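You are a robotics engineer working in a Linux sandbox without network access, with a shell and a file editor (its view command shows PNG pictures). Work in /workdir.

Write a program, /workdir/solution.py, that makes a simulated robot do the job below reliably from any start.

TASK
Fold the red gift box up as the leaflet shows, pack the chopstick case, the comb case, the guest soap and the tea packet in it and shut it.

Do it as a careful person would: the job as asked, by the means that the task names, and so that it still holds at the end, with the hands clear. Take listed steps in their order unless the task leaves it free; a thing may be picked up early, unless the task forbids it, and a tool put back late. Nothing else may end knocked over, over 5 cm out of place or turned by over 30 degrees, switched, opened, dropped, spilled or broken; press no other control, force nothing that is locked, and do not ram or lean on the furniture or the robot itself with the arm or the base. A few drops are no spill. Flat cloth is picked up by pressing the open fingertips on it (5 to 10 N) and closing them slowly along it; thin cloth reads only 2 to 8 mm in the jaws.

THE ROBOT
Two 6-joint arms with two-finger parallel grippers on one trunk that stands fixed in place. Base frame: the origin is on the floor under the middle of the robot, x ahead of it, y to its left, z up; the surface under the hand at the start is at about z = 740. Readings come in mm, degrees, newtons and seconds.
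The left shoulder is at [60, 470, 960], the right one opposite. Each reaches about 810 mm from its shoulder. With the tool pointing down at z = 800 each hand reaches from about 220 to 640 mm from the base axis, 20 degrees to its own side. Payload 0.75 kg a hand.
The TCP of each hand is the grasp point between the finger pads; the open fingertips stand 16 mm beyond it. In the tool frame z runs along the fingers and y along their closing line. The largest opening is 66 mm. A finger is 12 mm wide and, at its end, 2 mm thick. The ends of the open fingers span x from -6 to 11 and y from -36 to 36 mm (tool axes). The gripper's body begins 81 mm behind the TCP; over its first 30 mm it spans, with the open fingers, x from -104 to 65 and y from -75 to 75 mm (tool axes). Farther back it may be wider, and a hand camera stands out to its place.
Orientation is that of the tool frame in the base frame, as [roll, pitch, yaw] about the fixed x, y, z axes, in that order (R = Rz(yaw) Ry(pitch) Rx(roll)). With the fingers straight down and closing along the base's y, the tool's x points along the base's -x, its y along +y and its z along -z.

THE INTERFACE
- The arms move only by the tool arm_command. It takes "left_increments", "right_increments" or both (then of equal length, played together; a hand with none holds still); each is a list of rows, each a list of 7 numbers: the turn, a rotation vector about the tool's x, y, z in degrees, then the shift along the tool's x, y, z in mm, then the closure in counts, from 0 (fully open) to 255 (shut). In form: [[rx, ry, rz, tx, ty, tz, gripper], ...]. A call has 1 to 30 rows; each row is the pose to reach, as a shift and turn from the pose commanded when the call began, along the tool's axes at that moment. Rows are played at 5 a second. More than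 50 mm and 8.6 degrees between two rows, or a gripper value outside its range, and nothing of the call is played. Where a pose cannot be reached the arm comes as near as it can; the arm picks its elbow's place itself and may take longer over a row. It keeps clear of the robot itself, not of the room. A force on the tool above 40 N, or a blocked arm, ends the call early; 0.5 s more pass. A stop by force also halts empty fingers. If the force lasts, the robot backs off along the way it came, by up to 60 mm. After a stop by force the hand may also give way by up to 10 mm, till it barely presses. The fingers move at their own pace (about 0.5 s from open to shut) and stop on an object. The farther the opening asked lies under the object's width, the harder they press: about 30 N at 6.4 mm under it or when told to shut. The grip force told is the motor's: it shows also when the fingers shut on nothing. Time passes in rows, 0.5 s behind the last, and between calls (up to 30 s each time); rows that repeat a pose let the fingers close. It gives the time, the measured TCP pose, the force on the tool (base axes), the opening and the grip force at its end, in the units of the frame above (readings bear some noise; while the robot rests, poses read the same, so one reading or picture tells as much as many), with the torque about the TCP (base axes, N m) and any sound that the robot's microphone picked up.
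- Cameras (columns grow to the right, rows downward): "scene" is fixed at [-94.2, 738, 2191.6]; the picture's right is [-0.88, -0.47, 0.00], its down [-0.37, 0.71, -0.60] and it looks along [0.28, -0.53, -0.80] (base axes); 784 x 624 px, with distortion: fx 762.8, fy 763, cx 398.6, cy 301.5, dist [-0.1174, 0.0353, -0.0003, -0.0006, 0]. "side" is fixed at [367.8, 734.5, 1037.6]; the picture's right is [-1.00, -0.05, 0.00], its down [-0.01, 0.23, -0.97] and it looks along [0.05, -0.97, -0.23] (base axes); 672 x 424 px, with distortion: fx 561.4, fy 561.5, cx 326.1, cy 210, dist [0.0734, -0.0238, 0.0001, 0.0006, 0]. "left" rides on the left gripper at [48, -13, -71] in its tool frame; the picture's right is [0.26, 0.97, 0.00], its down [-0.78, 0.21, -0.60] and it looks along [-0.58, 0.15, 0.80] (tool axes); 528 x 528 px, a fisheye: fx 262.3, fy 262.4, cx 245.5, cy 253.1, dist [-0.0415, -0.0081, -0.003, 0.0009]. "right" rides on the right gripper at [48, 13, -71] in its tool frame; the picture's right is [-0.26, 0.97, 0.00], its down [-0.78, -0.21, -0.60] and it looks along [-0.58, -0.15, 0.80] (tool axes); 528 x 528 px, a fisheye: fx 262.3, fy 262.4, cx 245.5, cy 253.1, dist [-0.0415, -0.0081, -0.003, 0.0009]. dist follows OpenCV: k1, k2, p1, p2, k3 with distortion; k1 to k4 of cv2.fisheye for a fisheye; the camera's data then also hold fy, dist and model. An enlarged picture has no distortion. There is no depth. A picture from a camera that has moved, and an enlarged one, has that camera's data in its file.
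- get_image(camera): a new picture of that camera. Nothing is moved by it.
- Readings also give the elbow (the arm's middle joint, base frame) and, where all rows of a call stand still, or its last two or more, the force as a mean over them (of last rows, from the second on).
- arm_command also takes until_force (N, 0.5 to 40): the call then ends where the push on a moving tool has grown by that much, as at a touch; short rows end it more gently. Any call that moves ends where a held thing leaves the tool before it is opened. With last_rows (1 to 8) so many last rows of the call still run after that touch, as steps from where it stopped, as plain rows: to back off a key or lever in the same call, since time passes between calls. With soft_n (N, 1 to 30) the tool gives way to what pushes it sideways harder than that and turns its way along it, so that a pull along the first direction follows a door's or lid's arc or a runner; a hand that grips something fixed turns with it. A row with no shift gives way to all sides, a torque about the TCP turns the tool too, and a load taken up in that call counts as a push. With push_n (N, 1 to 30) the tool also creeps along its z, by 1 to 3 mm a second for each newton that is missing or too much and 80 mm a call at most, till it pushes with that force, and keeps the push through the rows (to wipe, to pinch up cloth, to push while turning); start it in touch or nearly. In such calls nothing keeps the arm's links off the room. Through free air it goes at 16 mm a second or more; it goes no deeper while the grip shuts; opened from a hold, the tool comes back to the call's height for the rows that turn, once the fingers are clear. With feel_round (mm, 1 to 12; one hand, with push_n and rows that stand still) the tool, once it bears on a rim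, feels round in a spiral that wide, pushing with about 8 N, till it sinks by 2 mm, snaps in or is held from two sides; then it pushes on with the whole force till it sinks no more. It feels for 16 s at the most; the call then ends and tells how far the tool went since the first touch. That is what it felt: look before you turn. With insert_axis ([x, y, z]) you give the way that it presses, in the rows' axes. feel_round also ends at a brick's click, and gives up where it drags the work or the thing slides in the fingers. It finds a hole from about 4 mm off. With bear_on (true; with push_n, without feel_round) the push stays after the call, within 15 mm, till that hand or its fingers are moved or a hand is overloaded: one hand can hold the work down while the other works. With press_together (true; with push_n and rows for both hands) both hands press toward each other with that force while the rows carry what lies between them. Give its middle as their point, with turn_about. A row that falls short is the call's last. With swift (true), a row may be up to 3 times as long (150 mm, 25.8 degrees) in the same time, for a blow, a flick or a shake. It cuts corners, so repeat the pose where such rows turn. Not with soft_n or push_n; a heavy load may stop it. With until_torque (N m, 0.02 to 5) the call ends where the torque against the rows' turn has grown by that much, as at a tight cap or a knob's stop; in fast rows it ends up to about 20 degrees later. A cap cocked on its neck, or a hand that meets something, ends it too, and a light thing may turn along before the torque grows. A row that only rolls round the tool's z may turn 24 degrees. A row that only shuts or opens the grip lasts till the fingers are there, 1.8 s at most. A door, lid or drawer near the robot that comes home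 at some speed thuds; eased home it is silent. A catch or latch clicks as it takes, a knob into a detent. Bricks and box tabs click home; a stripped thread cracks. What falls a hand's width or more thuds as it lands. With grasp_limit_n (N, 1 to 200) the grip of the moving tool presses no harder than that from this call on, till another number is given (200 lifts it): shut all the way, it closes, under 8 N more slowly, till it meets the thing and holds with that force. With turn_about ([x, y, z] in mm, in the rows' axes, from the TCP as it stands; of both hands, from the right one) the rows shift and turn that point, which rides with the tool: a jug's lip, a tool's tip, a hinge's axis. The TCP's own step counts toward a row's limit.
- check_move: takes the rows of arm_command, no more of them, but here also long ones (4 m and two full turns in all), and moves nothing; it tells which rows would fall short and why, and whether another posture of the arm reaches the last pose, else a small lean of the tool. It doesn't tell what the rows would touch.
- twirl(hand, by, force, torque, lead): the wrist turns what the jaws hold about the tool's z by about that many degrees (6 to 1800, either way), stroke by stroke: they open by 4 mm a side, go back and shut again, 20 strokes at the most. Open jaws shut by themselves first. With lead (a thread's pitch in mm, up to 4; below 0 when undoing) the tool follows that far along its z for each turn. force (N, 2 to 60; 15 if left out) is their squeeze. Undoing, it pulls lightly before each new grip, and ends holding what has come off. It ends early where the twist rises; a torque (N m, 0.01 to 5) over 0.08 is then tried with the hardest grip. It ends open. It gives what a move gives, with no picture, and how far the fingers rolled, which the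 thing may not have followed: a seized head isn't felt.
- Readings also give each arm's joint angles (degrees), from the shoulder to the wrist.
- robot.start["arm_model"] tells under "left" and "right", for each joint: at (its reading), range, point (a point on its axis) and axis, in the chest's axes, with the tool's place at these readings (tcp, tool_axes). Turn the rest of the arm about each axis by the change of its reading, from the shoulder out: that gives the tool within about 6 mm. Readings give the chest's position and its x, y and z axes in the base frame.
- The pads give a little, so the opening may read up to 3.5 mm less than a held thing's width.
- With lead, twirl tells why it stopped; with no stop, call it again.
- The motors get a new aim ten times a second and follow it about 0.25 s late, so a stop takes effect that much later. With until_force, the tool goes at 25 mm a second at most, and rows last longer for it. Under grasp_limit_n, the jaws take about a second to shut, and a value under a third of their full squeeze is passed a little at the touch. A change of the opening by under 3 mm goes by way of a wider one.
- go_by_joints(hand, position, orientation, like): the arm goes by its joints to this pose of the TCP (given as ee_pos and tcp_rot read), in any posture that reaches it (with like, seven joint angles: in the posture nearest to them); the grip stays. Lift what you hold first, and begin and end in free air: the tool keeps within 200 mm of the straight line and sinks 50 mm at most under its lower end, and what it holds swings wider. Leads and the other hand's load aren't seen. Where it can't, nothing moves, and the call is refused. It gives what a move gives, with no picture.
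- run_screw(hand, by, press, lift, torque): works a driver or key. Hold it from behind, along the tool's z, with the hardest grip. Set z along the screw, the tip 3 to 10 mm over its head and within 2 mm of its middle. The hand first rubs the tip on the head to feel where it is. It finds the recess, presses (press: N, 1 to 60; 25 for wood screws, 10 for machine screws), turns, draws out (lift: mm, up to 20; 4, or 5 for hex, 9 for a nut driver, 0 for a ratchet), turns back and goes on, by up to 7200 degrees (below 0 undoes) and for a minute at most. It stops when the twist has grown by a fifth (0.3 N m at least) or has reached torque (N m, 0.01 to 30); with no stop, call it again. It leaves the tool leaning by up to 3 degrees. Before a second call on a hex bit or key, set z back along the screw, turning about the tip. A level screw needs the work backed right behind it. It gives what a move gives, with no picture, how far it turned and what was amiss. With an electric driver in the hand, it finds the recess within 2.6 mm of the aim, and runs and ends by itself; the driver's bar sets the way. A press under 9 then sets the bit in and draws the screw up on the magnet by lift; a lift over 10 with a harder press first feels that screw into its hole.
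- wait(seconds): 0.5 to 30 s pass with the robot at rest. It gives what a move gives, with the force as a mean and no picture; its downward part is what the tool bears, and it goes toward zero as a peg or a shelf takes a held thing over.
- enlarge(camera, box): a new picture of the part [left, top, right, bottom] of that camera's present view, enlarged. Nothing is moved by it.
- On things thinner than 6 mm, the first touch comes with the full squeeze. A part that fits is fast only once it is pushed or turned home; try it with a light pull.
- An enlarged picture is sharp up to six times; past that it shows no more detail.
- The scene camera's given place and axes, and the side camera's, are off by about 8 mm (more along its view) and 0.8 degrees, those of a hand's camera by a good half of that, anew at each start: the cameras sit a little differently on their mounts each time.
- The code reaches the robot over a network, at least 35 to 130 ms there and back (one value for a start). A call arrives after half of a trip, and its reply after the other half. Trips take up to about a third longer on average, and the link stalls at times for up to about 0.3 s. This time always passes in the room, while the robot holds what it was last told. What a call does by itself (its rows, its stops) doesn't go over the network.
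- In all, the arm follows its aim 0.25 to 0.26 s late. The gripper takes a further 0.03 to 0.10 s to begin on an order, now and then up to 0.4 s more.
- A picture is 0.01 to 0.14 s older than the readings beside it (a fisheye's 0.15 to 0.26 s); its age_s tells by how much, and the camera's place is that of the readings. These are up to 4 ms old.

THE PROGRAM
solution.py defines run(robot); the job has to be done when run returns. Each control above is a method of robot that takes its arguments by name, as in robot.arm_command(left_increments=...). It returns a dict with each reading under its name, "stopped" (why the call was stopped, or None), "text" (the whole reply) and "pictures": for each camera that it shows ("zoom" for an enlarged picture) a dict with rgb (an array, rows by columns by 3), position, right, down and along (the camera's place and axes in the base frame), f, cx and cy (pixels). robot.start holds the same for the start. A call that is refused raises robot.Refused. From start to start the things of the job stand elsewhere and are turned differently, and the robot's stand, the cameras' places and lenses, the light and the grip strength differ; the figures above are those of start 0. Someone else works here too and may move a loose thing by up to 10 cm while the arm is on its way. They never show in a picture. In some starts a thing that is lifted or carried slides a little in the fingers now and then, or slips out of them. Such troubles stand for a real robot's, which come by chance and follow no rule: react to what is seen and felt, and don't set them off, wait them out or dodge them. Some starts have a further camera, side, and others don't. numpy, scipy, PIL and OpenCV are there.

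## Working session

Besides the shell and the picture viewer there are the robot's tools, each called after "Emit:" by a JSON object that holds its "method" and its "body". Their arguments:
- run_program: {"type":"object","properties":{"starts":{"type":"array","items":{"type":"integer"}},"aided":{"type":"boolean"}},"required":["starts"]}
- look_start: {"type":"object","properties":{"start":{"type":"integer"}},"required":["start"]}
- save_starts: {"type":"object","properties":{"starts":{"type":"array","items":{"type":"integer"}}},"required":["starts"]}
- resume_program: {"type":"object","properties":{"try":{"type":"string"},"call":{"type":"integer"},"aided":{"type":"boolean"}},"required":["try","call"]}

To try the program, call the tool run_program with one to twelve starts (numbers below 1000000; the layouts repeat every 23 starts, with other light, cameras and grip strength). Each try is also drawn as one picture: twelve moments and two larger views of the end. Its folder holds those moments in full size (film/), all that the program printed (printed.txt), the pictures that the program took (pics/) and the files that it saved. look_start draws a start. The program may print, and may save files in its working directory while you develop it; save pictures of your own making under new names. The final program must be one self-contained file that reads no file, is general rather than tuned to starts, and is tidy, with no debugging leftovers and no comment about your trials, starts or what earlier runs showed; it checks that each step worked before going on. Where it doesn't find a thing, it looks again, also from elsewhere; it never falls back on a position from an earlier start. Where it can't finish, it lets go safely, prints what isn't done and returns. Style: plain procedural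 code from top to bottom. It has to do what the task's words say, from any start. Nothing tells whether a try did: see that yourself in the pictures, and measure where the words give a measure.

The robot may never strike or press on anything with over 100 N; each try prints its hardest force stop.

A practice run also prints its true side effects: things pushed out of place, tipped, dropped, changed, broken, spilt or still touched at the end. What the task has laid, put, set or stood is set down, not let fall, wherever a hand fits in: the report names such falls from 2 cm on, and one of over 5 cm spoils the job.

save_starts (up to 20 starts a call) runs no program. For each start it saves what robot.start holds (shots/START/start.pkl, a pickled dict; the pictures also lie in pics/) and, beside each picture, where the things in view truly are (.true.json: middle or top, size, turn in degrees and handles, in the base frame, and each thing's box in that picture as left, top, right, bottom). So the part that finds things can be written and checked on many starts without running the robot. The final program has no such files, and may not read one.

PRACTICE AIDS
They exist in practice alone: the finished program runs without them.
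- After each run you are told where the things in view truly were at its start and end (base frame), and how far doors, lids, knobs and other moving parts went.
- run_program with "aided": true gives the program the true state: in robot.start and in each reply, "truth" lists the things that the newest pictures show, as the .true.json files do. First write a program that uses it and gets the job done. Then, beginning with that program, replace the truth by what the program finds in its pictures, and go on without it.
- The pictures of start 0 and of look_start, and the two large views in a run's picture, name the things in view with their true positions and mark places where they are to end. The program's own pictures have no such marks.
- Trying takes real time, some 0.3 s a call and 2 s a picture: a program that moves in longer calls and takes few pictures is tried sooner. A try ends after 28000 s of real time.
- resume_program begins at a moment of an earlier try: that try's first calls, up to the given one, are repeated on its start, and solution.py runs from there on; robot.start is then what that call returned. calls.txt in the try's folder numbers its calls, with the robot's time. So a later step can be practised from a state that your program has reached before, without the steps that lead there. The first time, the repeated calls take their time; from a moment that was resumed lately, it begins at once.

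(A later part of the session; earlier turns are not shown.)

```bash
cd /workdir; cat src/d_cam.py src/g_air.py src/g_hold.py
```

```text
# ---------------------------------------------------------------- cameras

FIXED = np.full(6, 1e-3)
CELL = 3
GRID = np.stack(np.meshgrid(np.arange(200.0, 780, CELL), np.arange(-680.0, 460, CELL), TABLE, indexing='ij'), -1)[:, :, 0]


def camera_pose(picture):
    u, _, vt = np.linalg.svd(np.stack([picture['right'], picture['down'], picture['along']], 1))
    return u @ vt, np.array(picture['position'], float)


def project(picture, points, pose=None):
    R, t = pose or picture['pose']
    c = (np.asarray(points, float) - t) @ R
    x, y, z = c[..., 0], c[..., 1], c[..., 2]
    k = picture.get('dist')
    if picture.get('model') == 'fisheye':
        r = np.hypot(x, y) + 1e-9
        angle = np.arctan2(r, z)
        a2 = np.minimum(angle, 1.5) ** 2
        s = angle * (1 + a2 * (k[0] + a2 * (k[1] + a2 * (k[2] + a2 * k[3])))) / r
        a, b = x * s, y * s
    else:
        a, b = x / np.maximum(z, 1e-3), y / np.maximum(z, 1e-3)
        if picture.get('model') == 'radial':
            r2 = np.minimum(a * a + b * b, 1.5)
            s = 1 + r2 * (k[0] + r2 * (k[1] + r2 * k[4]))
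            a, b = (a * s + 2 * k[2] * a * b + k[3] * (r2 + 2 * a * a),
                    b * s + k[2] * (r2 + 2 * b * b) + 2 * k[3] * a * b)
    return np.stack([picture['f'] * a + picture['cx'], picture.get('fy', picture['f']) * b + picture['cy']], -1)


def hand_camera(hand, q):
    """True pose of a hand's camera at the joint readings q."""
    s, mount = SIDE[hand], ARM[hand]['mount']
    p, R = tip_at(hand, q)
    axes = np.array([[0.2559 * s, -0.7757, -0.5769], [0.9667, 0.2054 * s, 0.1525 * s], [0, -0.5968, 0.8024]])
    return R @ turn(mount[3:]) @ axes, p + R @ (vec(48, -13 * s, -70.5) + mount[:3] - TIP)


def take(camera):
    picture = STATE['robot'].get_image(camera=camera)['pictures'][camera]
    return with_pose(picture, camera)


def with_pose(picture, camera):
    """Add the camera's true pose to a picture, as far as it is known."""
    picture['camera'] = camera
    if camera in SIDE:
        picture['joints'] = read_joints(camera)
        picture['pose'] = hand_camera(camera, picture['joints'])
    else:
        picture['pose'] = corrected(camera_pose(picture), STATE['scene error'])
    return picture


def corrected(pose, error):
    return turn(error[3:]) @ pose[0], pose[1] + error[:3]


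def zoom(centre, half):
    """An enlarged picture of the scene camera, reaching half mm to each side of a point."""
    scene = with_pose(dict(STATE['robot'].start['pictures']['scene']), 'scene')
    size = vec(*scene['rgb'].shape[1::-1])
    reach = np.minimum(size * half * scene['f'] / np.linalg.norm(centre - scene['pose'][1]) / size[1], size / 2)
    middle = np.clip(project(scene, centre), reach, size - reach)
    box = np.r_[middle - reach, middle + reach].astype(int).tolist()
    return with_pose(STATE['robot'].enlarge(camera='scene', box=box)['pictures']['zoom'], 'scene')


def card_maps(picture):
    """How red each pixel is, and its green value, in which card and table differ most."""
    if 'red' not in picture:
        f = cv2.GaussianBlur(picture['rgb'].astype(np.float32), (0, 0), 0.6) + 2
        picture['red'], picture['green'] = (f[..., 0] - np.maximum(f[..., 1], f[..., 2])) / f[..., 0], f[..., 1]
    return picture['red'], picture['green']


def find_edges(picture, pixels, normals, reach):
    """Offset along each normal to the nearest step from card to something bright, and whether there is one."""
    red, green = card_maps(picture)
    s = np.arange(-reach - 3, reach + 3.01, 0.5)
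    c = pixels[:, None, :] + s[None, :, None] * normals[:, None, :]
    r, g = (map_coordinates(m, [c[..., 1], c[..., 0]], order=1) for m in (red, green))
    middle, g0, g1 = (g[:, :-12] + g[:, 12:]) / 2, g[:, 6:-6], g[:, 7:-5]
    step = (r[:, :-12] > 0.42) & (r[:, 12:] < 0.25) & (g[:, 12:] > 1.6 * g[:, :-12]) & (g0 <= middle) & (g1 > middle)
    offsets = s[6:-6] + 0.5 * (middle - g0) / np.maximum(g1 - g0, 1e-3)
    best = np.arange(len(pixels)), np.argmin(np.where(step, np.abs(offsets), 1e9), 1)
    return offsets[best], step[best]


def card_evidence(picture):
    """1 where card shows, -1 where something bright shows, 0 where dark things may hide either."""
    if 'evidence' not in picture:
        red, green = card_maps(picture)
        evidence = (red > 0.38).astype(np.float32) - ((red < 0.25) & (green > 0.5 * np.percentile(green, 90)))
        picture['evidence'] = cv2.blur(evidence, (3, 3))
    return picture['evidence']


def silhouette(picture, corners, pose, scale):
    """The mask of the box in a picture of that scale."""
    mask = np.zeros(np.ceil(scale * vec(*picture['rgb'].shape[:2])).astype(int), np.uint8)
    pixels = np.int32(np.clip(project(picture, corners, pose) * scale, -2000, 2000) * 16)
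    for ring in np.split(pixels, np.flatnonzero(np.diff(RIM_PANEL)) + 1):
        cv2.fillPoly(mask, [ring], 1, shift=4)
    return mask


def unpack(pictures, x):
    """A state is the box's values followed by six errors for each picture's camera."""
    return dict(zip(BOX, x)), [corrected(p['pose'], e) for p, e in zip(pictures, x[len(BOX):].reshape(-1, 6))]


def covered(pictures, x):
    """The area of card, less that of bright things, that the box covers in this state; mm2 across the views."""
    box, poses = unpack(pictures, x)
    R, t = rim_frames(box)
    corners, total = np.einsum('nij,nj->ni', R, RIM_CORNER) + t, 0
    for picture, pose in zip(pictures, poses):
        mask = silhouette(picture, corners, pose, 0.5)
        pixel = 2 * np.linalg.norm(picture['pose'][1] - at(0, 0, 0)) / picture['f']
        total += pixel ** 2 * cv2.mean(card_evidence(picture)[::2, ::2], mask)[0] * cv2.countNonZero(mask)
    return total


def search(pictures, x0, spread):
    """Vary the state's uncertain values one by one till the box covers the card best."""
    def score(x):
        return covered(pictures, x) - 40 * np.log1p(((x - x0) / spread) ** 2).sum()

    x, best = x0, score(x0)
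    for size, trials in ((1, (-3, -2, -1, 1, 2, 3)), (0.5, (-1, 1)), (0.25, (-1, 1)), (0.12, (-1, 1))):
        for _ in range(4):
            before = best
            for i in np.flatnonzero(size * spread >= np.where(spread > 3, 1, 99)):
                options = [x + k * size * spread[i] * np.eye(len(x))[i] for k in trials]
                value, option = max(((score(option), option) for option in options), key=lambda pair: pair[0])
                if value > best:
                    x, best = option, value
            if best < before + 30:
                break
    return x


def edge_equations(picture, box, pose, reach):
    """How far the box's silhouette lies from the card's edges, and how that changes with the box and the camera."""
    R, t = rim_frames(box)
    points, outward, corners = (np.einsum('nij,nj->ni', R, a) for a in (RIM_POINT, RIM_OUT, RIM_CORNER))
    points, face = points + t, R[:, :, 2]
    pixels = project(picture, points, pose)
    slope = np.stack([project(picture, points + e, pose) - pixels for e in np.eye(3)], 2)
    along = np.einsum('nij,nj->ni', slope, np.cross(face, outward))
    normals = np.stack([along[:, 1], -along[:, 0]], 1) / (np.linalg.norm(along, axis=1)[:, None] + 1e-9)
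    normals *= np.sign(np.einsum('ni,nij,nj->n', normals, slope, outward))[:, None]
    g = np.einsum('ni,nij->nj', normals, slope)
    pixels = pixels + CARD / 2 * np.abs((g * face).sum(1))[:, None] * normals
    mask, beyond = silhouette(picture, corners + t, pose, 1), pixels + 3.5 * normals
    free = np.flatnonzero(map_coordinates(mask, beyond.T[::-1], order=0, cval=1) == 0)
    offsets, found = find_edges(picture, pixels[free], normals[free], reach)
    use = free[found]
    g, points, placed = g[use], points[use], frames(box)

    def turning(axis, point):
        return np.radians(np.cross(points - point, g) @ axis)

    creases = np.stack([turning(placed[n][0] @ PANELS[n][2], placed[n][0] @ vec(*PANELS[n][1], 0) + placed[n][1])
                        for n in CREASES], 1) * RIM_TURNS[use]
    return (offsets[found], np.c_[g[:, :2], turning(Z, placed['base'][1]), creases],
            -np.c_[g, turning(np.eye(3), pose[1])])


def match(pictures, box_spread, camera_spreads):
    """Fit the box and the cameras to the pictures: the state, its covariance, and which edge points agree."""
    x0 = np.r_[list(BOX.values()), np.zeros(6 * len(pictures))]
    spread = np.concatenate([[box_spread.get(name, 1e-3) for name in BOX], *camera_spreads])
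    x = search(pictures, x0, spread)
    for reach in (14, 10, 7, 5, 4, 3, 3):
        (box, poses), rows = unpack(pictures, x), []
        for k, (picture, pose) in enumerate(zip(pictures, poses)):
            d, by_box, by_camera = edge_equations(picture, box, pose, reach)
            rows.append(np.c_[d, by_box, np.kron(np.eye(len(pictures))[k], by_camera)])
        rows, dx = np.vstack(rows), np.zeros(len(x))
        d, J = rows[:, 0], rows[:, 1:]
        for width in 0.15 * reach * vec(3, 2, 1, 1, 1):
            w = 1 / (1 + ((d - J @ dx) / width) ** 2) / (width + 0.3) ** 2
            prior = 1 / (spread ** 2 + (x + dx - x0) ** 2 / 4)
            weight = J.T @ (J * w[:, None]) + np.diag(prior)
            dx = np.linalg.solve(weight, J.T @ (w * d) - prior * (x - x0))
        x = x + dx
    return x, np.linalg.inv(weight), np.abs(d - J @ dx) < 1


def locate(pictures, loose):
    """Take the box's place and the angles of the loose creases from the pictures; False if they don't show it."""
    spread = {**dict.fromkeys(CREASES, 1.5), **dict.fromkeys(loose, 9), 'x': 8, 'y': 8, 'yaw': 3.5}
    slack = [vec(1.5, 1.5, 1.5, 0.3, 0.3, 0.3) if picture['camera'] in SIDE else FIXED for picture in pictures]
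    before = np.r_[list(BOX.values()), np.zeros(6 * len(pictures))]
    x, _, agreed = match(pictures, spread, slack)
    if agreed.sum() < 80 or agreed.mean() < 0.65:
        shifts = itertools.product(range(-110, 111, 22), range(-110, 111, 22), range(-36, 37, 12))
        BOX.update(zip(BOX, max((before + np.pad(shift, (0, len(before) - 3)) for shift in shifts),
                                key=lambda option: covered(pictures, option))))
        x, _, agreed = max((x, _, agreed), match(pictures, spread, slack), key=lambda fit: fit[2].sum())
    found = agreed.sum() >= 50 and agreed.mean() >= 0.5
    for k in map(list(BOX).index, loose):
        expected = np.r_[x[:k], before[k], x[k + 1:]]
        if covered(pictures, expected) > covered(pictures, x) + 150:
            x = expected
    for name, old, new in zip(BOX, before, x):
        BOX[name] = new if found and name in ('x', 'y', 'yaw', *loose) else old
    looked(pictures, loose, before, x, agreed)  #dev
    return found


def top_view(picture, values, height):
    """A picture's values as they fall on the level plane at that height over the table; 0 outside the picture."""
    pixels = project(picture, GRID + height * Z).astype(np.float32)
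    return cv2.remap(values.astype(np.float32), pixels[..., 0], pixels[..., 1], cv2.INTER_LINEAR)


def best_place(evidence, shapes, yaws, allowed=1):
    """Where weighted outlines [(weight, points)] lie best on a top view's evidence: (score per area, x, y, yaw)."""
    half = int(max(np.linalg.norm(points, axis=1).max() for _, points in shapes) / CELL) + 1
    places = []
    for yaw in yaws:
        template = np.zeros((2 * half + 1,) * 2, np.float32)
        for weight, points in shapes:
            cells = np.array(points) @ rot(Z, yaw)[:2, :2].T / CELL + half
            cv2.fillPoly(template, [np.int32(16 * cells[:, ::-1])], weight, shift=4)
        score = allowed * cv2.filter2D(evidence, -1, template / np.abs(template).sum(), borderType=cv2.BORDER_CONSTANT)
        cell = np.unravel_index(np.argmax(score), score.shape)
        places.append((score[cell], *GRID[cell][:2], yaw))
    return max(places)


# ---------------------------------------------------------------- finding a way through the air

# blocks that make up a hand: from and to along the tool's x, along its y, and behind the fingertips
HAND_PARTS = [(-23, 17, -76, 76, 88, 118), (-33, 27, -36, 36, 118, 235), (15, 62, -26, 26, 85, 112),
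              (-113, -20, -23, 23, 115, 160)]
HAND_CORNERS = vec((0, -33, 0), (0, 33, 0), *[(x, y, -d) for part in HAND_PARTS
                                              for x, y, d in itertools.product(part[:2], part[2:4], part[4:])])
ROBOT_PLATE = vec(*[(x, y, z) for x, z in ((183, 790), (183, 811), (183, 832), (160, 832), (135, 832)) for y in range(-600, 601, 12)])


def room(p, R, gap, points):
    """How far a hand, with what it carries, stays from the points; below zero they lie within it."""
    points = points[np.linalg.norm(points - (p - 100 * R[:, 2]), axis=1) < 190]
    x, y, d = ((points - p) @ R * (1, 1, -1)).T
    y, wide, thick = np.abs(y), np.interp(d, (0, 46, 66, 88), (5, 22, 28, 22)), np.interp(d, (0, 46, 66), (1.5, 22, 27))
    parts = [(-wide, wide, gap / 2, gap / 2 + thick, 0, 88), *HAND_PARTS]
    if STATE['carrying']:
        half = ITEMS[STATE['carrying']][0] / 2 + 12
        parts.append((-half, half, -gap / 2, gap / 2, -12, 15))
    least = 40
    for x0, x1, y0, y1, d0, d1 in parts:
        beyond = np.maximum([x0 - x, y0 - y, d0 - d], [x - x1, y - y1, d - d1])
        least = (np.linalg.norm(np.maximum(beyond, 0), axis=0) + np.minimum(beyond.max(0), 0)).min(initial=least)
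    return least


def loose_things(but=None):
    """Points on the raised parts of the box and on the lying things."""
    points = [card_points(BOX)]
    for name, place in LYING.items():
        if name != but:
            corners = np.c_[footprint(name, place), [TABLE + ITEMS[name][2]] * 4]
            points.append(np.linspace(corners, np.roll(corners, 1, 0), 12).reshape(-1, 3))
    points = np.vstack(points)
    return points[points[:, 2] > TABLE + 5]


def travel(hand, p, R, grip=None):
    """Go through the air to a pose, by the plainest of several ways that keeps well clear of everything."""
    grip = ARM[hand]['grip'] if grip is None else grip
    other, other_axes = aim(OTHER[hand])
    points = np.vstack([loose_things(STATE['carrying']), STATE['solid'], ROBOT_PLATE, other + HAND_CORNERS @ other_axes.T])
    beside = vec(380, BOX['y'] + 260 * SIDE[hand], TABLE + 170)

    def ways_out(p, R):
        back, aside = p - 70 * R[:, 2], 120 * SIDE[hand] * Y
        low, high = (np.maximum(p, (TABLE + height) * Z) * Z + p * (1, 1, 0) for height in (130, 260))
        return [[(q, R) for q in places]
                for places in ([], [back], [low], [back, back + aside], [low, low + aside], [low, beside], [high])]

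    def lack(rows):
        poses = [tip_at(hand, q) for q in rows]
        gaps = np.linspace(STATE['reply'][hand + '_finger_gap'], 66 * (1 - grip / 255), len(rows))
        rooms = vec(*[min(room(p, R, gaps[0] if STATE['carrying'] else gap, points), p[2] + (HAND_CORNERS @ R[2]).min() - TABLE)
                      for (p, R), gap in zip(poses, gaps)])
        gone = np.cumsum(vec(4, 4, 4, 2, 2, 1) @ np.abs(np.diff(rows, axis=0, prepend=rows[:1])).T)
        return (np.minimum(25, np.minimum(rooms[0] + 0.15 * gone, rooms[-1] + 0.15 * (gone[-1] - gone))) - rooms).max()

    ways = [even_rows(hand, out + into[::-1] + [(p, R)]) for out in ways_out(*aim(hand)) for into in ways_out(p, R)]
    best, least = None, np.inf
    for rows in sorted(filter(None, ways), key=len):
        missing = lack(rows)
        if missing < least - 1:
            best, least = rows, missing
        if least < 5:
            break
    travelled(hand, p, least, best)  #dev
    if best is None:
        raise Failed('the %s hand cannot reach %s' % (hand, np.round(p)))
    play({hand: best[1:]}, {hand: grip}, gradual=True)


def look(hand, *loose):
    """Find the box anew, with the angles of its loose creases; where it does not show, from farther off."""
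    for offset in ((0, 0, 0), (-70, 30, 40), (70, 30, 40)):
        p, R = vantage_pose(hand)
        travel(hand, p + vec(1, SIDE[hand], 1) * offset, R, OPEN)
        regain(hand)
        rest()
        pictures = [zoom(at(30, 0, 50), 270), take(hand)]
        if locate(pictures, loose):
            note_moves(pictures)
            return
    raise Failed('the box is not to be seen in the shape it should have')


def get_clear(hand):
    """After a stop, let go and draw the hand back, while the other takes up its hold again."""
    STATE['carrying'] = None
    if ARM[OTHER[hand]]['push'].any():
        push(OTHER[hand], ARM[OTHER[hand]]['push'])
    ARM[hand].update(aim=read_joints(hand), push=np.zeros(3))
    set_grip(hand, counts(min(66, STATE['reply'][hand + '_finger_gap'] + 12)), grasp_limit_n=200)
    withdraw(hand, 60, 60)


# ---------------------------------------------------------------- holding, sliding and lifting the card

def way(u, v, w=0):
    """The room's direction for a direction in box axes."""
    return rot(Z, BOX['yaw']) @ vec(u, v, w)


def press(spots, force, grip=SHUT):
    """Set the fingertips on the card, {hand: (u, v, axes)}, and press with that force."""
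    for hand, (u, v, R) in spots.items():
        travel(hand, at(u, v, 30), R, grip)
    move_both({hand: [(at(u, v, CARD + drop(R) - 0.5), R)] for hand, (u, v, R) in spots.items()}, 40)
    play({hand: [ARM[hand]['aim']] * 3 for hand in spots}, None, dict.fromkeys(spots, -force * Z))


def slide_path(goal):
    """Places of the blank from here to the goal; it comes away from the leaflet before it has turned far."""
    places = np.linspace(box_place(), goal, 6)
    places[:, 0] = np.minimum(places[:, 0], np.interp(range(6), (0, 2), places[[0, -1], 0]))
    return places


def slide_spot(hand, places):
    """Where and how a hand can press on the blank in all those places: u, v, axes."""
    s = SIDE[hand]
    spots = [(20 - 10 * s, s * v, tool(110 * s, tilt + 5 * s, -20 * s)) for tilt in (5, 17, 30) for v in (130, 160, 190)]
    return max(spots, key=lambda spot: min(4, *[ease(hand, vec(x, y, TABLE) + rot(Z, yaw) @ vec(*spot[:2], 0), spot[2])
                                                for x, y, yaw in places]))


def slide_box(goal):
    """Draw the card over the table under both hands' fingertips."""
    places = slide_path(goal)
    press({hand: slide_spot(hand, places) for hand in SIDE}, 5)
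    spots = {hand: in_box(tip(hand)[0]) * vec(1, 1, 0) for hand in SIDE}
    paths = {hand: [vec(x, y, aim(hand)[0][2]) + rot(Z, yaw) @ spots[hand] for x, y, yaw in places[1:]] for hand in SIDE}
    drags = {}
    for hand in SIDE:
        ahead = unit(paths[hand][-1] - aim(hand)[0])
        force = 11 - 5 * ahead @ unit(aim(hand)[0] - vec(60, 470 * SIDE[hand], TABLE))
        drags[hand] = force * (0.5 * ahead - Z)
    play({hand: [ARM[hand]['aim']] for hand in SIDE}, None, drags)
    move_together({hand: [(p, None) for p in paths[hand]] for hand in SIDE}, 40)
    move_together({hand: [(aim(hand)[0] + (paths[hand][-1] - tip(hand)[0]) * vec(1, 1, 0), None)] for hand in SIDE}, 25)
    left, right = tip('left')[0], tip('right')[0]
    line, was = left - right, spots['left'] - spots['right']
    yaw = np.degrees(np.arctan2(was[0], was[1]) - np.arctan2(line[0], line[1]))
    centre = (left + right - rot(Z, yaw) @ (spots['left'] + spots['right'])) / 2
    BOX.update(x=centre[0], y=centre[1], yaw=yaw)
    let_go('left', 'right')


def let_go(*hands, height=40):
    """Take the push off without drawing the card along, and lift the hands."""
    for hand in hands:
        ARM[hand]['aim'] = read_joints(hand)
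    play({hand: plan(hand, [(tip(hand)[0] + 2 * Z, None)], 10, 2) for hand in hands}, None, dict.fromkeys(hands, np.zeros(3)))
    move_both({hand: [(aim(hand)[0] + height * Z, None)] for hand in hands})
```

```bash
cd /workdir; cat src/i_pack.py src/f_things.py; cat dev/s4.py; cat dev/y2.py; cat build.py
```

```text
# ---------------------------------------------------------------- picking and placing

# name: u and v in the box, the height it rests at, the directions that the hand may give it, how far off its middle it is held
PLACES = {'guest soap': (-2, 52, CARD, (180,), 9), 'tea packet': (-2, -52, CARD, (180,), 9),
          'comb case': (1, 0, CARD, (180,), 12), 'chopstick case': (-14, 0, CARD + 18, (90, -90), 0)}


def nearest_hand(place):
    return 'left' if place[1] > -60 else 'right'


def free_hands():
    """The hands that are not holding the box down."""
    return [hand for hand in SIDE if not ARM[hand]['push'].any()]


def seek(name):
    """Look for a thing where it was last seen, and then all over the table."""
    spots = [LYING.pop(name)[:2]] if name in LYING else []
    for spot in spots + [box_place()[:2], *vec((360, 200), (540, 130), (360, -400), (540, -400), (540, -200))]:
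        hand, pictures = nearest_hand(spot), []
        if hand not in free_hands():
            continue
        for back in (50, 170):
            travel(hand, vec(np.clip(spot[0] - back, 250, 480), spot[1], TABLE + 240), tool(0, 0, 0), OPEN)
            regain(hand)
            rest()
            pictures.append(take(hand))
            place = find_item(name, pictures + [take('scene')], spot)
            if place is not None:
                LYING[name] = place
                STATE['solid'] = STATE['solid'][distance_to(name, place, STATE['solid']) > 12]
                return
    raise Failed('the %s is not to be seen' % name)


def grip_pose(name, place, flip, along, across=0, skew=0):
    """The hand's pose on a thing that lies at a place; the hand may lean along it and across it, and stand askew."""
    spin = place[2] + flip
    R = rot(Z, spin + skew) @ rot(X, across) @ tool(0, along, 0)
    low = 5 + ITEMS[name][1] / 2 * abs(R[2, 1])
    return vec(*place[:2], TABLE + low) + PLACES[name][4] * vec(cosd(spin), sind(spin), 0), R


def opening(name):
    return min(66, ITEMS[name][1] + 22)


def can_reach(hand, name, p, R, margin):
    """Whether the arm takes that pose well and the hand keeps the margin from all else."""
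    return (ease(hand, p, R) > min(0, (margin - 8) / 1.5) and ease(hand, p + 100 * Z, R) > -10
            and room(p, R, opening(name), STATE['solid']) > margin - 6
            and room(p, R, opening(name), np.vstack([loose_things(name), ROBOT_PLATE])) > margin)


def hands_by_nearness(name):
    return sorted(free_hands(), key=lambda hand: -SIDE[hand] * LYING[name][1])


def in_tray(name):
    return np.all(np.abs(in_box(np.r_[LYING[name][:2], TABLE])[:2]) < (50, 95))


def packing_plan(name, margins):
    """The hand, its grip on the thing and its way into the box; None if the thing is in or lies too awkwardly."""
    if in_tray(name):
        return None
    u, v, floor, directions, _ = PLACES[name]
    for margin, along, across, hand, flip, direction in itertools.product(
            margins, (0, 8, 16), (0, -8, 8), hands_by_nearness(name), (0, 180), directions):
        p, R = grip_pose(name, (*at(u, v, 0)[:2], BOX['yaw'] + direction), 0, along, -8 * np.sign(v))
        if ease(hand, p, R) > 0 and can_reach(hand, name, *grip_pose(name, LYING[name], flip, along, across), margin):
            p = p + floor * Z
            return hand, (flip, along, across), [(at(-40, 0.8 * v, 105), R), (p - 65 * R[:, 2], R), (p, R)]
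    return None


def shifting_plan(name, busy):
    """The hand, its grip on the thing and its way to a handy place clear of the busy points; None if there is none."""
    taken = np.vstack([busy, patch(TABLE_EDGE, TABLE_EDGE, -600, 400), loose_things(name)[:, :2], STATE['solid'][:, :2]])
    taken = np.unique(np.round(taken / 6), axis=0) * 6
    places = sorted((vec(*place) for place in itertools.product(range(270, 521, 20), range(-540, 341, 15), range(0, 360, 30))),
                    key=lambda place: place[0] + 0.8 * abs(place[1] - LYING[name][1]))
    grips = sorted(itertools.product((0, 180), range(0, 41, 8), (0, -6, 6, -12, 12), (0, -12, 12, -24, 24)),
                   key=lambda grip: grip[1] + 2.5 * abs(grip[2]) + 1.5 * abs(grip[3]))
    for margin in (14, 8, 2):
        ways = ((hand, grip) for grip in grips for hand in hands_by_nearness(name)
                if can_reach(hand, name, *grip_pose(name, LYING[name], *grip), margin))
        for hand, grip in itertools.islice(ways, 1):
            for place in places:
                (p, R), plain = grip_pose(name, place, 0, grip[1]), grip_pose(name, place, 0, 0)
                if (distance_to(name, place, taken).min() > 16 and ease(hand, *plain) > 8
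                        and can_reach(hand, name, p, R, margin) and can_reach(hand, name, *plain, margin)):
                    return hand, grip, [(p + 80 * Z, R), (p + 40 * Z, R), (p, R)]
    return None


def holds(hand, name):
    return -5 < STATE['reply'][hand + '_finger_gap'] - ITEMS[name][1] < 6


def look_down(hand, name):
    """Look at a thing from just above it and note where it lies; gives how far that is from where it was taken to be."""
    before = LYING[name]
    regain(hand)
    rest()
    place = find_item(name, [take(hand)], before, strict=False)
    if place is None:
        seek(name)
        return np.inf
    place[2] = before[2] + (place[2] - before[2] + 90) % 180 - 90
    LYING[name] = place
    return np.abs(place - before).max()


def pick_up(hand, name, p, R):
    move(hand, [(p + 35 * Z, R)], grip=counts(opening(name)))
    move(hand, [(p, R)], 40)
    set_grip(hand, SHUT, grasp_limit_n=20)
    rep('took', hand)  #dev
    if not holds(hand, name):
        raise Stopped('the jaws did not close on it')
    STATE['carrying'] = name
    move(hand, [(p + 30 * Z, R)], 40)


def put_down(hand, name, way_in):
    """Set the carried thing down at the end of the way in, and come back out."""
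    travel(hand, *way_in[0])
    p, R = way_in[-1]
    move(hand, way_in[1:-1] + [(p - 15 * R[:, 2], R)], 80)
    if not holds(hand, name):
        raise Stopped('it slipped out of the jaws')
    move(hand, [(p - 4 * Z, R)], 20)
    rep('down', hand)  #dev
    STATE['carrying'] = None
    set_grip(hand, counts(ITEMS[name][1] + 6), grasp_limit_n=200)
    spin = np.degrees(np.arctan2(-R[0, 1], R[1, 1]))
    LYING[name] = vec(*p[:2], spin) - PLACES[name][4] * vec(cosd(spin), sind(spin), 0)
    move(hand, way_in[-2::-1], 100)
    set_grip(hand, OPEN)


def transfer(name, make_plan):
    """Move a thing as planned, starting over where it has been moved or has slipped; False if there is no plan."""
    for _ in range(7):
        planned = make_plan()
        print('  plan', name, LYING[name], planned and (planned[:2], planned[2][-1][0]))  #dev
        mark(name)  #dev
        if planned is None:
            return False
        hand, grip, way_in = planned
        p, R = grip_pose(name, LYING[name], *grip)
        travel(hand, p + 100 * Z, R, OPEN)
        if look_down(hand, name) > 12:
            continue
        p, R = grip_pose(name, LYING[name], *grip)
        try:
            pick_up(hand, name, p, R)
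            put_down(hand, name, way_in)
        except Failed as trouble:
            print('trouble with the %s: %s' % (name, trouble))
            if STATE['carrying'] and holds(hand, name):
                withdraw(hand, 30, 60)
                put_down(hand, name, [(p + 40 * Z, R), (p, R)])
            get_clear(hand)
            seek(name)
            continue
        if look_down(hand, name) < 40:
            return True
    raise Failed('the %s does not stay in the hand' % name)


def patch(x0, x1, y0, y1):
    return np.mgrid[x0:x1 + 1:10, y0:y1 + 1:10].reshape(2, -1).T


def shift(name, busy):
    """Lay a thing in a handy place clear of the busy points; False if there is no way to."""
    return transfer(name, lambda: shifting_plan(name, busy))


# ---------------------------------------------------------------- the things on the table

# name: length, width, height
ITEMS = {'guest soap': (62, 40, 18), 'tea packet': (58, 42, 18), 'comb case': (85, 36, 16),
         'chopstick case': (140, 26, 17)}
# name: x, y, yaw of each that lies on the table
LYING = {}


def colours(picture):
    """Masks of the pixels that look like the bare table and like each of the things to pack."""
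    if 'colours' not in picture:
        f = np.log(cv2.GaussianBlur(picture['rgb'].astype(np.float32), (0, 0), 0.8) + 3)
        f = np.stack([f[..., 1], f[..., 0] - f[..., 1], f[..., 2] - f[..., 1]], -1)
        table = top_view(picture, f, 0)[10:150:2, 40:340:2].reshape(-1, 3)
        table = table[table[:, 0] > np.percentile(table[table[:, 0] > 0, 0], 90) - 0.3]
        light, red, blue = np.moveaxis(f - np.median(table, axis=0), -1, 0)
        slope = cv2.morphologyEx(light, cv2.MORPH_GRADIENT, np.ones((3, 3)))
        uneven, rimmed = (cv2.morphologyEx(np.uint8(slope > least), cv2.MORPH_CLOSE, np.ones((size, size)))
                          for least, size in ((0.07, 9), (0.15, 25 if picture['camera'] in SIDE else 1)))
        may_be_glare = cv2.erode(rimmed, np.ones((5, 5))) > 0
        masks = {'table': (light > -0.6) & (np.abs(red) < 0.1) & (np.abs(blue) < 0.12) & ~may_be_glare,
                 'bare': (light > -0.6) & (np.abs(red) < 0.07) & (np.abs(blue) < 0.055) & (uneven == 0),
                 'guest soap': (red > 0.14) & (blue > 0.08) & (blue > 0.25 * red),
                 'tea packet': (blue < -0.5) & (red < 0.55) & (light > -1),
                 'comb case': (red < -0.3) & (blue < 0.1),
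                 'chopstick case': (np.abs(red) < 0.4) & ((light < -0.8) | ((blue > 0.12) & (red < 0.05))),
                 'card': (red > 0.55) & (np.abs(blue) < 0.4)}
        seen = ~ARM[picture['camera']]['blind'] if picture['camera'] in SIDE else True
        picture['colours'] = {name: np.float32(mask & seen) for name, mask in masks.items()}
    return picture['colours']


def footprint(name, place=(0, 0, 0), margin=0):
    """The corners of a lying thing's outline."""
    half = vec(*ITEMS[name][:2]) / 2 + margin
    return vec((1, 1), (-1, 1), (-1, -1), (1, -1)) * half @ rot(Z, place[2])[:2, :2].T + place[:2]


def cover(name, pictures, place):
    """How many pixels of a thing's colour, and how many of the table's or the card's, it would cover at a place."""
    corners = np.vstack([np.c_[footprint(name, place), [TABLE + z] * 4] for z in (0, ITEMS[name][2])])
    total = np.zeros(3)
    for picture in pictures:
        hull = cv2.convexHull(np.float32(project(picture, corners)))[:, 0]
        low, high = np.int32(np.clip([hull.min(0), hull.max(0) + 2], 0, picture['rgb'].shape[1::-1]))
        if np.all(high > low):
            mask = np.zeros((high - low)[::-1], np.uint8)
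            cv2.fillConvexPoly(mask, np.int32(16 * (hull - low)), 1, shift=4)
            total += [(colours(picture)[n][low[1]:high[1], low[0]:high[0]] * mask).sum() for n in (name, 'table', 'card')]
    return total


def find_item(name, pictures, near=None, strict=True):
    """Where a thing lies, as x, y, yaw, searched for everywhere or near a place; None if it does not show."""
    shown, bare = (np.sum([top_view(p, sum(colours(p)[n] for n in names), ITEMS[name][2] / 2) for p in pictures], 0)
                   for names in ([name], ['table', 'card']))
    allowed = (GRID[..., 0] > 230) & (near is None or np.linalg.norm(GRID[..., :2] - near[:2], axis=2) < 150)
    score, *place = best_place((shown - bare) / (shown + bare + 0.2), [(-1, footprint(name, margin=9)), (1, footprint(name))],
                               range(0, 180, 10), allowed)
    place = vec(*place)
    for step in (4, 4, 2, 2, 1, 1, 0.5):
        for axis in np.eye(3):
            place = max((place + k * step * axis for k in (0, -1, 1)), key=lambda option: cover(name, pictures, option) @ (1, -1, -1))
    pixels = cover(name, pictures, place)
    found_item(name, pictures, score, pixels[0] / (pixels.sum() + 1), place)  #dev
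    least = 0.2 if not strict else 0.38 if name == 'chopstick case' else 0.56
    return place if score > least and pixels[0] > pixels[1:].sum() else None


def note_moves(pictures):
    """Where the pictures show the bare table in a thing's place, find where it has got to."""
    for name, place in LYING.items():
        own, table, _ = cover(name, pictures, place)
        found = find_item(name, pictures, place, strict=False) if table > own + 300 else None
        if found is not None:
            LYING[name] = found


def survey(pictures):
    """Find what stands on the table: the space above which no picture shows the bare table or the blank."""
    heights = np.arange(8, 230, 12)
    points = GRID[12::2, ::2, None] + heights[:, None] * Z
    bare, seen = np.zeros(points.shape[:3]), np.zeros(points.shape[:3])
    R, t = rim_frames(BOX)
    for picture in pictures:
        blank = silhouette(picture, np.einsum('nij,nj->ni', R, RIM_CORNER) + t, picture['pose'], 1)
        free = np.maximum(colours(picture)['bare'], cv2.dilate(colours(picture)['card'] * blank, np.ones((9, 9))))
        visible = np.float32(~ARM[picture['camera']]['blind']) if picture['camera'] in SIDE else np.ones_like(free)
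        pixels = project(picture, points.reshape(len(points), -1, 3)).astype(np.float32)
        for total, values in ((bare, free), (seen, visible)):
            total += cv2.remap(values, pixels[..., 0], pixels[..., 1], cv2.INTER_NEAREST).reshape(total.shape)
    solid = np.logical_and.accumulate(bare <= 0.15 * seen, axis=2)
    for name, place in LYING.items():
        solid[distance_to(name, place, points[:, :, 0]) < np.where(solid[:, :, 4], 9, 20)] = False
    STATE['solid'] = points[solid & ~binary_erosion(solid, border_value=1)]


def distance_to(name, place, points):
    """How far points lie from a lying thing, seen from above."""
    local = (points[..., :2] - place[:2]) @ rot(Z, place[2])[:2, :2]
    return np.linalg.norm(np.maximum(np.abs(local) - vec(*ITEMS[name][:2]) / 2, 0), axis=-1)
import sys; sys.path.insert(0,'/workdir/dev'); from p1 import *
def contrast(picture,pose,box,name):
    R,t=frames(box)[name]; own=RIM_PANEL==list(PANELS).index(name)
    axis,point=PANELS[name][2],vec(*PANELS[name][1],0)
    own&=np.linalg.norm(np.cross(RIM_POINT-point,axis),axis=1)>12
    a,b=(project(picture,(RIM_POINT[own]+k*RIM_OUT[own])@R.T+t,pose) for k in (-1,1))
    c,n=(a+b)/2,(b-a); al=project(picture,(RIM_POINT[own]+np.cross(RIM_OUT[own],Z))@R.T+t,pose)-c
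    nn=np.stack([al[:,1],-al[:,0]],1)/np.linalg.norm(al,axis=1)[:,None]
    L=np.log(cv2.GaussianBlur(picture['rgb'][...,0].astype(np.float32),(0,0),0.7)+3)
    w=2.0*picture['f']/np.linalg.norm(pose[1]-t)*1.5 if picture['camera']=='scene' else 2
    v=[map_coordinates(L,(c+k*w*nn).T[::-1],order=1) for k in (-1,1)]
    return np.minimum(np.abs(v[0]-v[1]),0.25).mean()
if __name__=='__main__':
  A=np.arange(0,121,5)
  for f in sorted(sum([glob.glob('/workdir/runs/%s/dump_*.pkl'%r) for r in sys.argv[2:]],[])):
    d=pickle.load(open(f,'rb'))
    if d['label']!='look': continue
    names=[n for n in d['loose'] if sys.argv[1] in n]
    if not names: continue
    d=load(f); name=names[0]; box,poses=unpack(d['pics'],d['x'])
    S=np.array([[contrast(p,q,dict(box,**{name:a}),name) for a in A] for p,q in zip(d['pics'],poses)])
    T=S.sum(0); k=T.argmax()
    print(f.split('/')[3][2:],d['n'],name,'true',d['truth'][name]['now'],'best',A[S.argmax(1)],A[k],'%.2f'%T[k],'2nd %.2f'%T[abs(A-A[k])>15].max(),'| fish %.2f %.2f'%(S[1].max(),S[1][abs(A-A[S[1].argmax()])>15].max()))
def run(robot):
    import traceback
    boot(robot)
    try:
        for step in JOB:
            if phase(step.__name__): step()
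        _print('DONE', round(STATE['reply']['clock']),'cpu',round(time.process_time()))
    except Exception as e:
        if 'DRY' in globals(): raise
        print(traceback.format_exc()); _print('FAILED in', STATE['phase'], STATE['robot'].n, repr(e)[:200])
        dump('failed')
import sys,glob
parts=[open(f).read() for f in sorted(glob.glob('/workdir/src/*.py'))]
if len(sys.argv)>1:
    parts.append(open('/workdir/dev/devtools.py').read())
    parts.append('RESUME=%r\n'%(sys.argv[2] if len(sys.argv)>2 else None))
    parts.append('SKIP=%r\n'%(sys.argv[2].split('cp_')[1][:-4] if len(sys.argv)>2 else None))
    parts.append(open(sys.argv[1]).read())
open('/workdir/solution.py','w').write(''.join(parts))
open('/workdir/dev/lib.py','w').write(''.join(l for f in sorted(glob.glob('/workdir/src/*.py')) for l in open(f) if not l.rstrip().endswith('#dev')))
compile(''.join(parts),'solution.py','exec')
```

```bash
cd /workdir; diff /tmp/src_061/h_fold.py src/h_fold.py; cat dev/devtools.py | head -220; cat dev/s2.py
```

```text
141a142,147
> def free_front_wall():
>     """Press on the floor farther in, so that the front wall can stand quite upright."""
>     let_go('right', height=12)
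>     press({'right': (-22, -70, lean(-90, 0, 180))}, 20, 60)
> 
> 
178c184
<     """Push a wall, which its ear has drawn inward, upright again with the left fingertips."""
---
>     """Push a wall, which has given way while its ear was folded, upright again with the left fingertips."""
212a219,232
> def behind_outer(angle):
>     """The step that has the fingertip behind the outer wall at that angle."""
>     radius, tilt = np.interp(angle, (50, 78), (53, 48)), np.interp(angle, (50, 78), (27, 33))
>     return -radius * cosd(angle) - sind(angle), radius * sind(angle) - cosd(angle), tilt, 66
> 
> 
> def straddle(hand):
>     """Bring the open jaws down over a side wall that stands half up."""
>     x, z, _, gap = behind_outer(BOX[hand + ' outer'] - 8)
>     p, R = flap_pose(hand, x, z - 4, 16, gap, 180)
>     travel(hand, p - 70 * R[:, 2], R, OPEN)
>     move(hand, [(p, R)], 40)
> 
> 
214c234
<     """Stand the outer wall up with one finger and roll the inner wall down with the other."""
---
>     """Stand the outer wall up with one finger and roll the inner wall down with the other, till its tabs click."""
216c236,238
<     trace(hand, [(-70, 12, 20, 66), (-55, 13, 22, 66)], 50, 180)
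---
>     start, askew = BOX[hand + ' outer'], 180 + 7 * SIDE[hand]
>     if start < 28:
>         trace(hand, [(-70, 12, 20, 66), (-55, 13, 22, 66)], 50, 180)
218,219c240,242
<         shape_flap(hand, angle, 72, 10); mark('outer')  #dev
<         trace(hand, [(-53 * cosd(angle) - sind(angle), 53 * sind(angle) - cosd(angle), 27, 66)], 40, 180)
---
>         if angle > min(start, 88):
>             shape_flap(hand, angle, 72, 10); mark('outer')  #dev
>             trace(hand, [behind_outer(angle)], 40, askew)
223c246,247
<     trace(hand, [(-2, 50, 27, 50), (-1, 38, 24, 50), (-1, 27, 15, 42), (-1, 17, 5, 30), (-1, 10, 0, 24)], 20, 180)
---
>     trace(hand, [(-2, 46, 32, 52)], 20, askew)
>     trace(hand, [(-1, 37, 25, 50), (-1, 27, 15, 42), (-1, 17, 5, 30), (-1, 10, 0, 24)], 20, 180)
232c256
<             return
---
>             return True
234c258
<     raise Failed('the %s side wall did not click home' % hand)
---
>     return False


# ---- dev only
import pickle, json, os, time
np.set_printoptions(precision=1, suppress=True, linewidth=200)
OVERRIDE=False
def short(n): return n.replace('left ','L').replace('right ','R').replace(' ','')
class Counting:
    def __init__(s, robot): s.r=robot; s.n=0; s.start=robot.start; s.Refused=robot.Refused; s.truth={}; s.log=[]; s.eat(robot.start)
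    def eat(s, r):
        for t in r.get('truth') or []:
            o=s.truth.get(t['name'])
            if o and 'centre' in t and 'now' not in t:
                d=np.linalg.norm(np.subtract(o['centre'],t['centre']))
                if t['name']!='red gift box' and d>4 and not STATE.get('carrying'): print('  MOVED',s.n,t['name'],o['centre'],o.get('yaw'),'->',t['centre'],t.get('yaw'))
                if t['name']=='red gift box' and (d>5 or abs(t['yaw']-o['yaw'])>2 or t['tilt']>2) and not STATE.get('mark','').startswith(('crease ','place_blank')): print('  BOXMOVED',s.n,STATE.get('mark'),o['centre'],o['yaw']+90,'->',t['centre'],t['yaw']+90,t['tilt'])
            s.truth[t['name'].replace('red gift box ','').replace(' wall','').replace('lid wing','wing').replace(' flap','')]=dict(t,n=s.n)
    def __getattr__(s, k):
        f=getattr(s.r,k)
        def g(**kw):
            s.n+=1; r=f(**kw); s.eat(r)
            if 'left_force' in r:
                old=STATE['reply']; STATE['reply']=r
                with open('log.pkl','ab') as fh: pickle.dump((s.n,k,{h:dict(sent=ARM[h]['sent'],aim=ARM[h]['aim'],heading=ARM[h]['heading'],q=read_joints(h),F=r[h+'_force'],T=r[h+'_ft_torque'],gap=r[h+'_finger_gap']) for h in SIDE}),fh)
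                STATE['reply']=old
            if r.get('stopped'): print('STOPPED', s.n, r['stopped'])
            for l in r['text'].split('\n'):
                if 'sound' in l or 'heard' in l or 'click' in l or 'short' in l: print('  TEXT', s.n, l)
            return r
        return g
def tbox():
    b=STATE['robot'].truth.get('red gift box'); return vec(*b['centre'][:2],b['yaw']+90) if b else np.full(3,np.nan)
def truth(label='', names=None):
    R=STATE['robot']; T=R.truth; b=T.get('red gift box')
    s=' '.join('%s=%.0f%s'%(short(n),t['now'],'' if t['n']>=R.n-1 else '?') for n,t in sorted(T.items()) if 'now' in t and (abs(t['now'])>1.5))
    print('[%d %.0fs] %s |'%(R.n,STATE['reply']['clock'],label), b and (b['centre'],b['yaw']+90,b['tilt']), s)
def checkpoint(name):
    R=STATE['robot']
    pickle.dump(dict(ARM=ARM,BOX=BOX,LYING=LYING,PARK=PARK,STATE={k:v for k,v in STATE.items() if k not in ('robot','reply')},n=R.n,truth=R.truth,start={'pictures':R.start['pictures']}),open('cp_%s.pkl'%name,'wb')); print('CHECKPOINT',name,R.n)
def restore(robot,path):
    d=pickle.load(open(path,'rb')); R=Counting(robot); begin(R); R.n=d['n']; R.truth=d['truth']; R.start=d['start']; r=STATE['reply']
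    [ARM[h].update(d['ARM'][h]) for h in SIDE]; BOX.update(d['BOX']); LYING.update(d['LYING']); PARK.update(d['PARK']); STATE.update(d['STATE']); STATE['robot']=R
    STATE['reply']=r if 'left_force' in r else R.wait(seconds=0.5)
def ang(name): return STATE['robot'].truth.get(name,{}).get('now')
def blend(name=None,to=None): STATE['blend']=name and (name,BOX.get(name,0),to)
def dry_clicks():
    if 'DRY' in globals(): STATE['clicks']=2
def packed(pics):
    out=[]
    for p in pics:
        p={a:b for a,b in p.items() if a not in ('red','green','evidence','colours')}; p['rgb']=cv2.imencode('.png',p['rgb'],[cv2.IMWRITE_PNG_COMPRESSION,1])[1]; out.append(p)
    return out
def save(kind,pics,**k):
    R=STATE['robot']
    pickle.dump(dict(mark=STATE.get('phase'),pics=packed(pics),BOX=dict(BOX),LYING=dict(LYING),truth=R.truth,n=R.n,frame=STATE.get('frame'),q={h:read_joints(h) for h in SIDE},ARM={h:{k:ARM[h].get(k) for k in ('offset','shift','mount','grip')} for h in SIDE},**k),open('%s_%04d.pkl'%(kind,R.n),'wb'))
def dump(label,hand=None):
    if 'DRY' in globals(): return
    save('dump',[zoom(at(30,0,50),270)]+([take(hand)] if hand else [take('scene'),take('left'),take('right')]),label=label); truth(label)
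def calibrated(pictures):
    STATE['frame']=box_place()-tbox(); print('frame',STATE['frame'],'views',[len(ARM[h]['views']) for h in SIDE],'park',PARK['left'])
    for h in SIDE: print('  ',h,ARM[h]['offset'],ARM[h]['shift'])
    pickle.dump({h:ARM[h]['blind'] for h in SIDE},open('blind.pkl','wb')); save('survey',pictures)
def looked(pictures,loose,before,x,agreed):
    R=STATE['robot']; T=R.truth; b=dict(zip(BOX,x)); save('dump',pictures,label='look',loose=loose,before=before,x=x)
    fresh=lambda n: n in T and T[n]['n']>=R.n-3
    print('[%d %.0fs] look %s n%d/%d'%(R.n,STATE['reply']['clock'],pictures[-1]['camera'],agreed.sum(),len(agreed)),x[:3],'err',x[:3]-tbox()-STATE['frame'],' '.join('%s %.0f/%s'%(short(n),b[n],'%.0f'%T[n]['now'] if fresh(n) else '?') for n in BOX if n in loose or (fresh(n) and abs(T[n]['now']-b[n])>6)))
    for n in loose:
        if OVERRIDE and fresh(n) and abs(T[n]['now']-BOX[n])>6 and 'top' not in n: print('  OVERRIDE',n); BOX[n]=T[n]['now']
def found_item(name,pictures,score,ratio,place):
    t=STATE['robot'].truth.get(name); e=place-vec(*t['centre'][:2],t['yaw'])-STATE['frame'] if t else np.zeros(3); e[2]=(e[2]+90)%180-90; e[:2]=e[:2]@rot(Z,place[2])[:2,:2]
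    print('  [%d] find %s %d pics %.2f %.2f'%(STATE['robot'].n,name,len(pictures),score,ratio),place,'err',e)
    if len(pictures)<4: save('item',pictures,name=name,place=place)
def travelled(hand,p,least,rows):
    if least>=5: (_print if 'DRY' in globals() else print)('  TRAVEL',STATE['robot'].n,STATE.get('mark'),hand,in_box(p),'lack %.0f'%least,rows and len(rows))
_print=print
def print(*a,**k):
    if 'DRY' in globals(): return
    with open('dev.txt','a') as f: _print(*a,file=f,**k)
def mark(name): STATE['mark']=name
def boot(robot):
    if RESUME: restore(robot,RESUME)
    else: begin(Counting(robot))
def rep(l,hand,*names):
    T=STATE['robot'].truth; b=T.get('red gift box',dict(centre=0,yaw=0,tilt=0)); r=STATE['reply']
    print('  [%d] %s'%(STATE['robot'].n,l),in_box(tip(hand)[0]),'F',rot(Z,-BOX['yaw'])@r[hand+'_force'],' '.join('%s=%s%s'%(short(n),ang(n),'' if T.get(n,{}).get('n',0)>=STATE['robot'].n else '?') for n in names),b['centre'],b['yaw']+90,b['tilt'],'gap',r[hand+'_finger_gap'])
def repf(l,hand): rep(l,hand,*[hand+' '+n for n in ('outer','top','inner')])
def phase(name):
    """checkpoint; True if the phase is to be run"""
    global SKIP
    if SKIP and name!=SKIP: return False
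    if not SKIP and 'DRY' not in globals() and name!='take_bearings': checkpoint(name)
    SKIP=None; mark(name); STATE['phase']=name; return True
def at_call(n):
    """after boot from a checkpoint: take the commanded state of a later call"""
    with open(os.path.dirname(RESUME)+'/log.pkl','rb') as f:
        while True:
            m,k,d=pickle.load(f)
            if m==n: break
    for h in SIDE: ARM[h].update(sent=d[h]['sent'],aim=d[h]['aim'],heading=d[h]['heading'])
    STATE['robot'].n=n
SABOTAGE=set()
def sabotage(k):
    if k in SABOTAGE: SABOTAGE.remove(k); raise Stopped('sabotage '+k)
import sys; sys.path.insert(0,'/workdir/dev'); from p1 import *
STATE['carrying']=None
for h in SIDE: ARM[h]=dict(offset=np.zeros(6),shift=np.zeros(3))
def pts(names,step=1):
    F=frames(BOX); out=[]
    for n in names:
        o=np.array(PANELS[n][3],float); m=o.mean(0); ring=np.linspace(o,np.roll(o,1,0),25).reshape(-1,2)
        q=np.vstack([m+s*(ring-m) for s in (1,.85,.7,.5,.3)]); out.append(np.c_[q,np.zeros(len(q))]@F[n][0].T+F[n][1])
    return np.vstack(out)
def parts(p,R,P):
    x,y,d=((P-p)@R*(1,1,-1)).T; y=abs(y); wide,thick=np.interp(d,(0,46,66,88),(5,22,28,22)),np.interp(d,(0,46,66),(1.5,22,27)); out=[]
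    for x0,x1,y0,y1,d0,d1 in [(-wide,wide,0*wide,thick,0*wide,88+0*wide)]+HAND_PARTS:
        b=np.maximum([x0-x,y0-y,d0-d],[x-x1,y-y1,d-d1]); out.append((np.linalg.norm(np.maximum(b,0),axis=0)+np.minimum(b.max(0),0)).min())
    return np.round(out).astype(int)
def show(hand,postures,angles=(0,15,40,80,110,135,150)):
    s=SIDE[hand]; BOX.update(dict.fromkeys(BOX,0.)); BOX.update(x=372 if s>0 else 420,y=-92 if s>0 else 40,back=85.5,front=85,lid=1); BOX['right top']=38; BOX['right inner']=5
    name=hand+' back ear'
    for a in (0,15,30,40,50,60,70,80,95,110,125,135,150):
        r,h,az,t,sp=(np.interp(a,angles,c) for c in zip(*postures))
        p,R=on_panel(name,56+h,s*(98.5+r),-6,a),lean(s*az,t,s*sp); BOX[name]=a
        print(a,in_box(p),'wing',parts(p,R,pts([hand+' wing','lid','back'])),'flap',parts(p,R,pts([hand+' outer',hand+' inner',hand+' front ear'])),'table %.0f'%(p[2]+(HAND_CORNERS[2:]@R[2]).min()-TABLE),'ease %.0f'%ease(hand,p,R))
if __name__=='__main__':
  show('left',[(40,)+q for q in ((25, 76, 52, 0), (24, 80, 52, 0), (22, 85, 51, 0), (16, 90, 48, 0), (14, 96, 48, 0), (14, 99, 48, 0),(14, 100, 48, 0))])
  show('right',[(40,)+q for q in ((36, 76, 50, 0), (36, 80, 50, 0), (36, 85, 48, 0), (36, 90, 42, 0), (36, 94, 41, 0), (36, 98, 41, 0),(36, 100, 42, 0))])
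```

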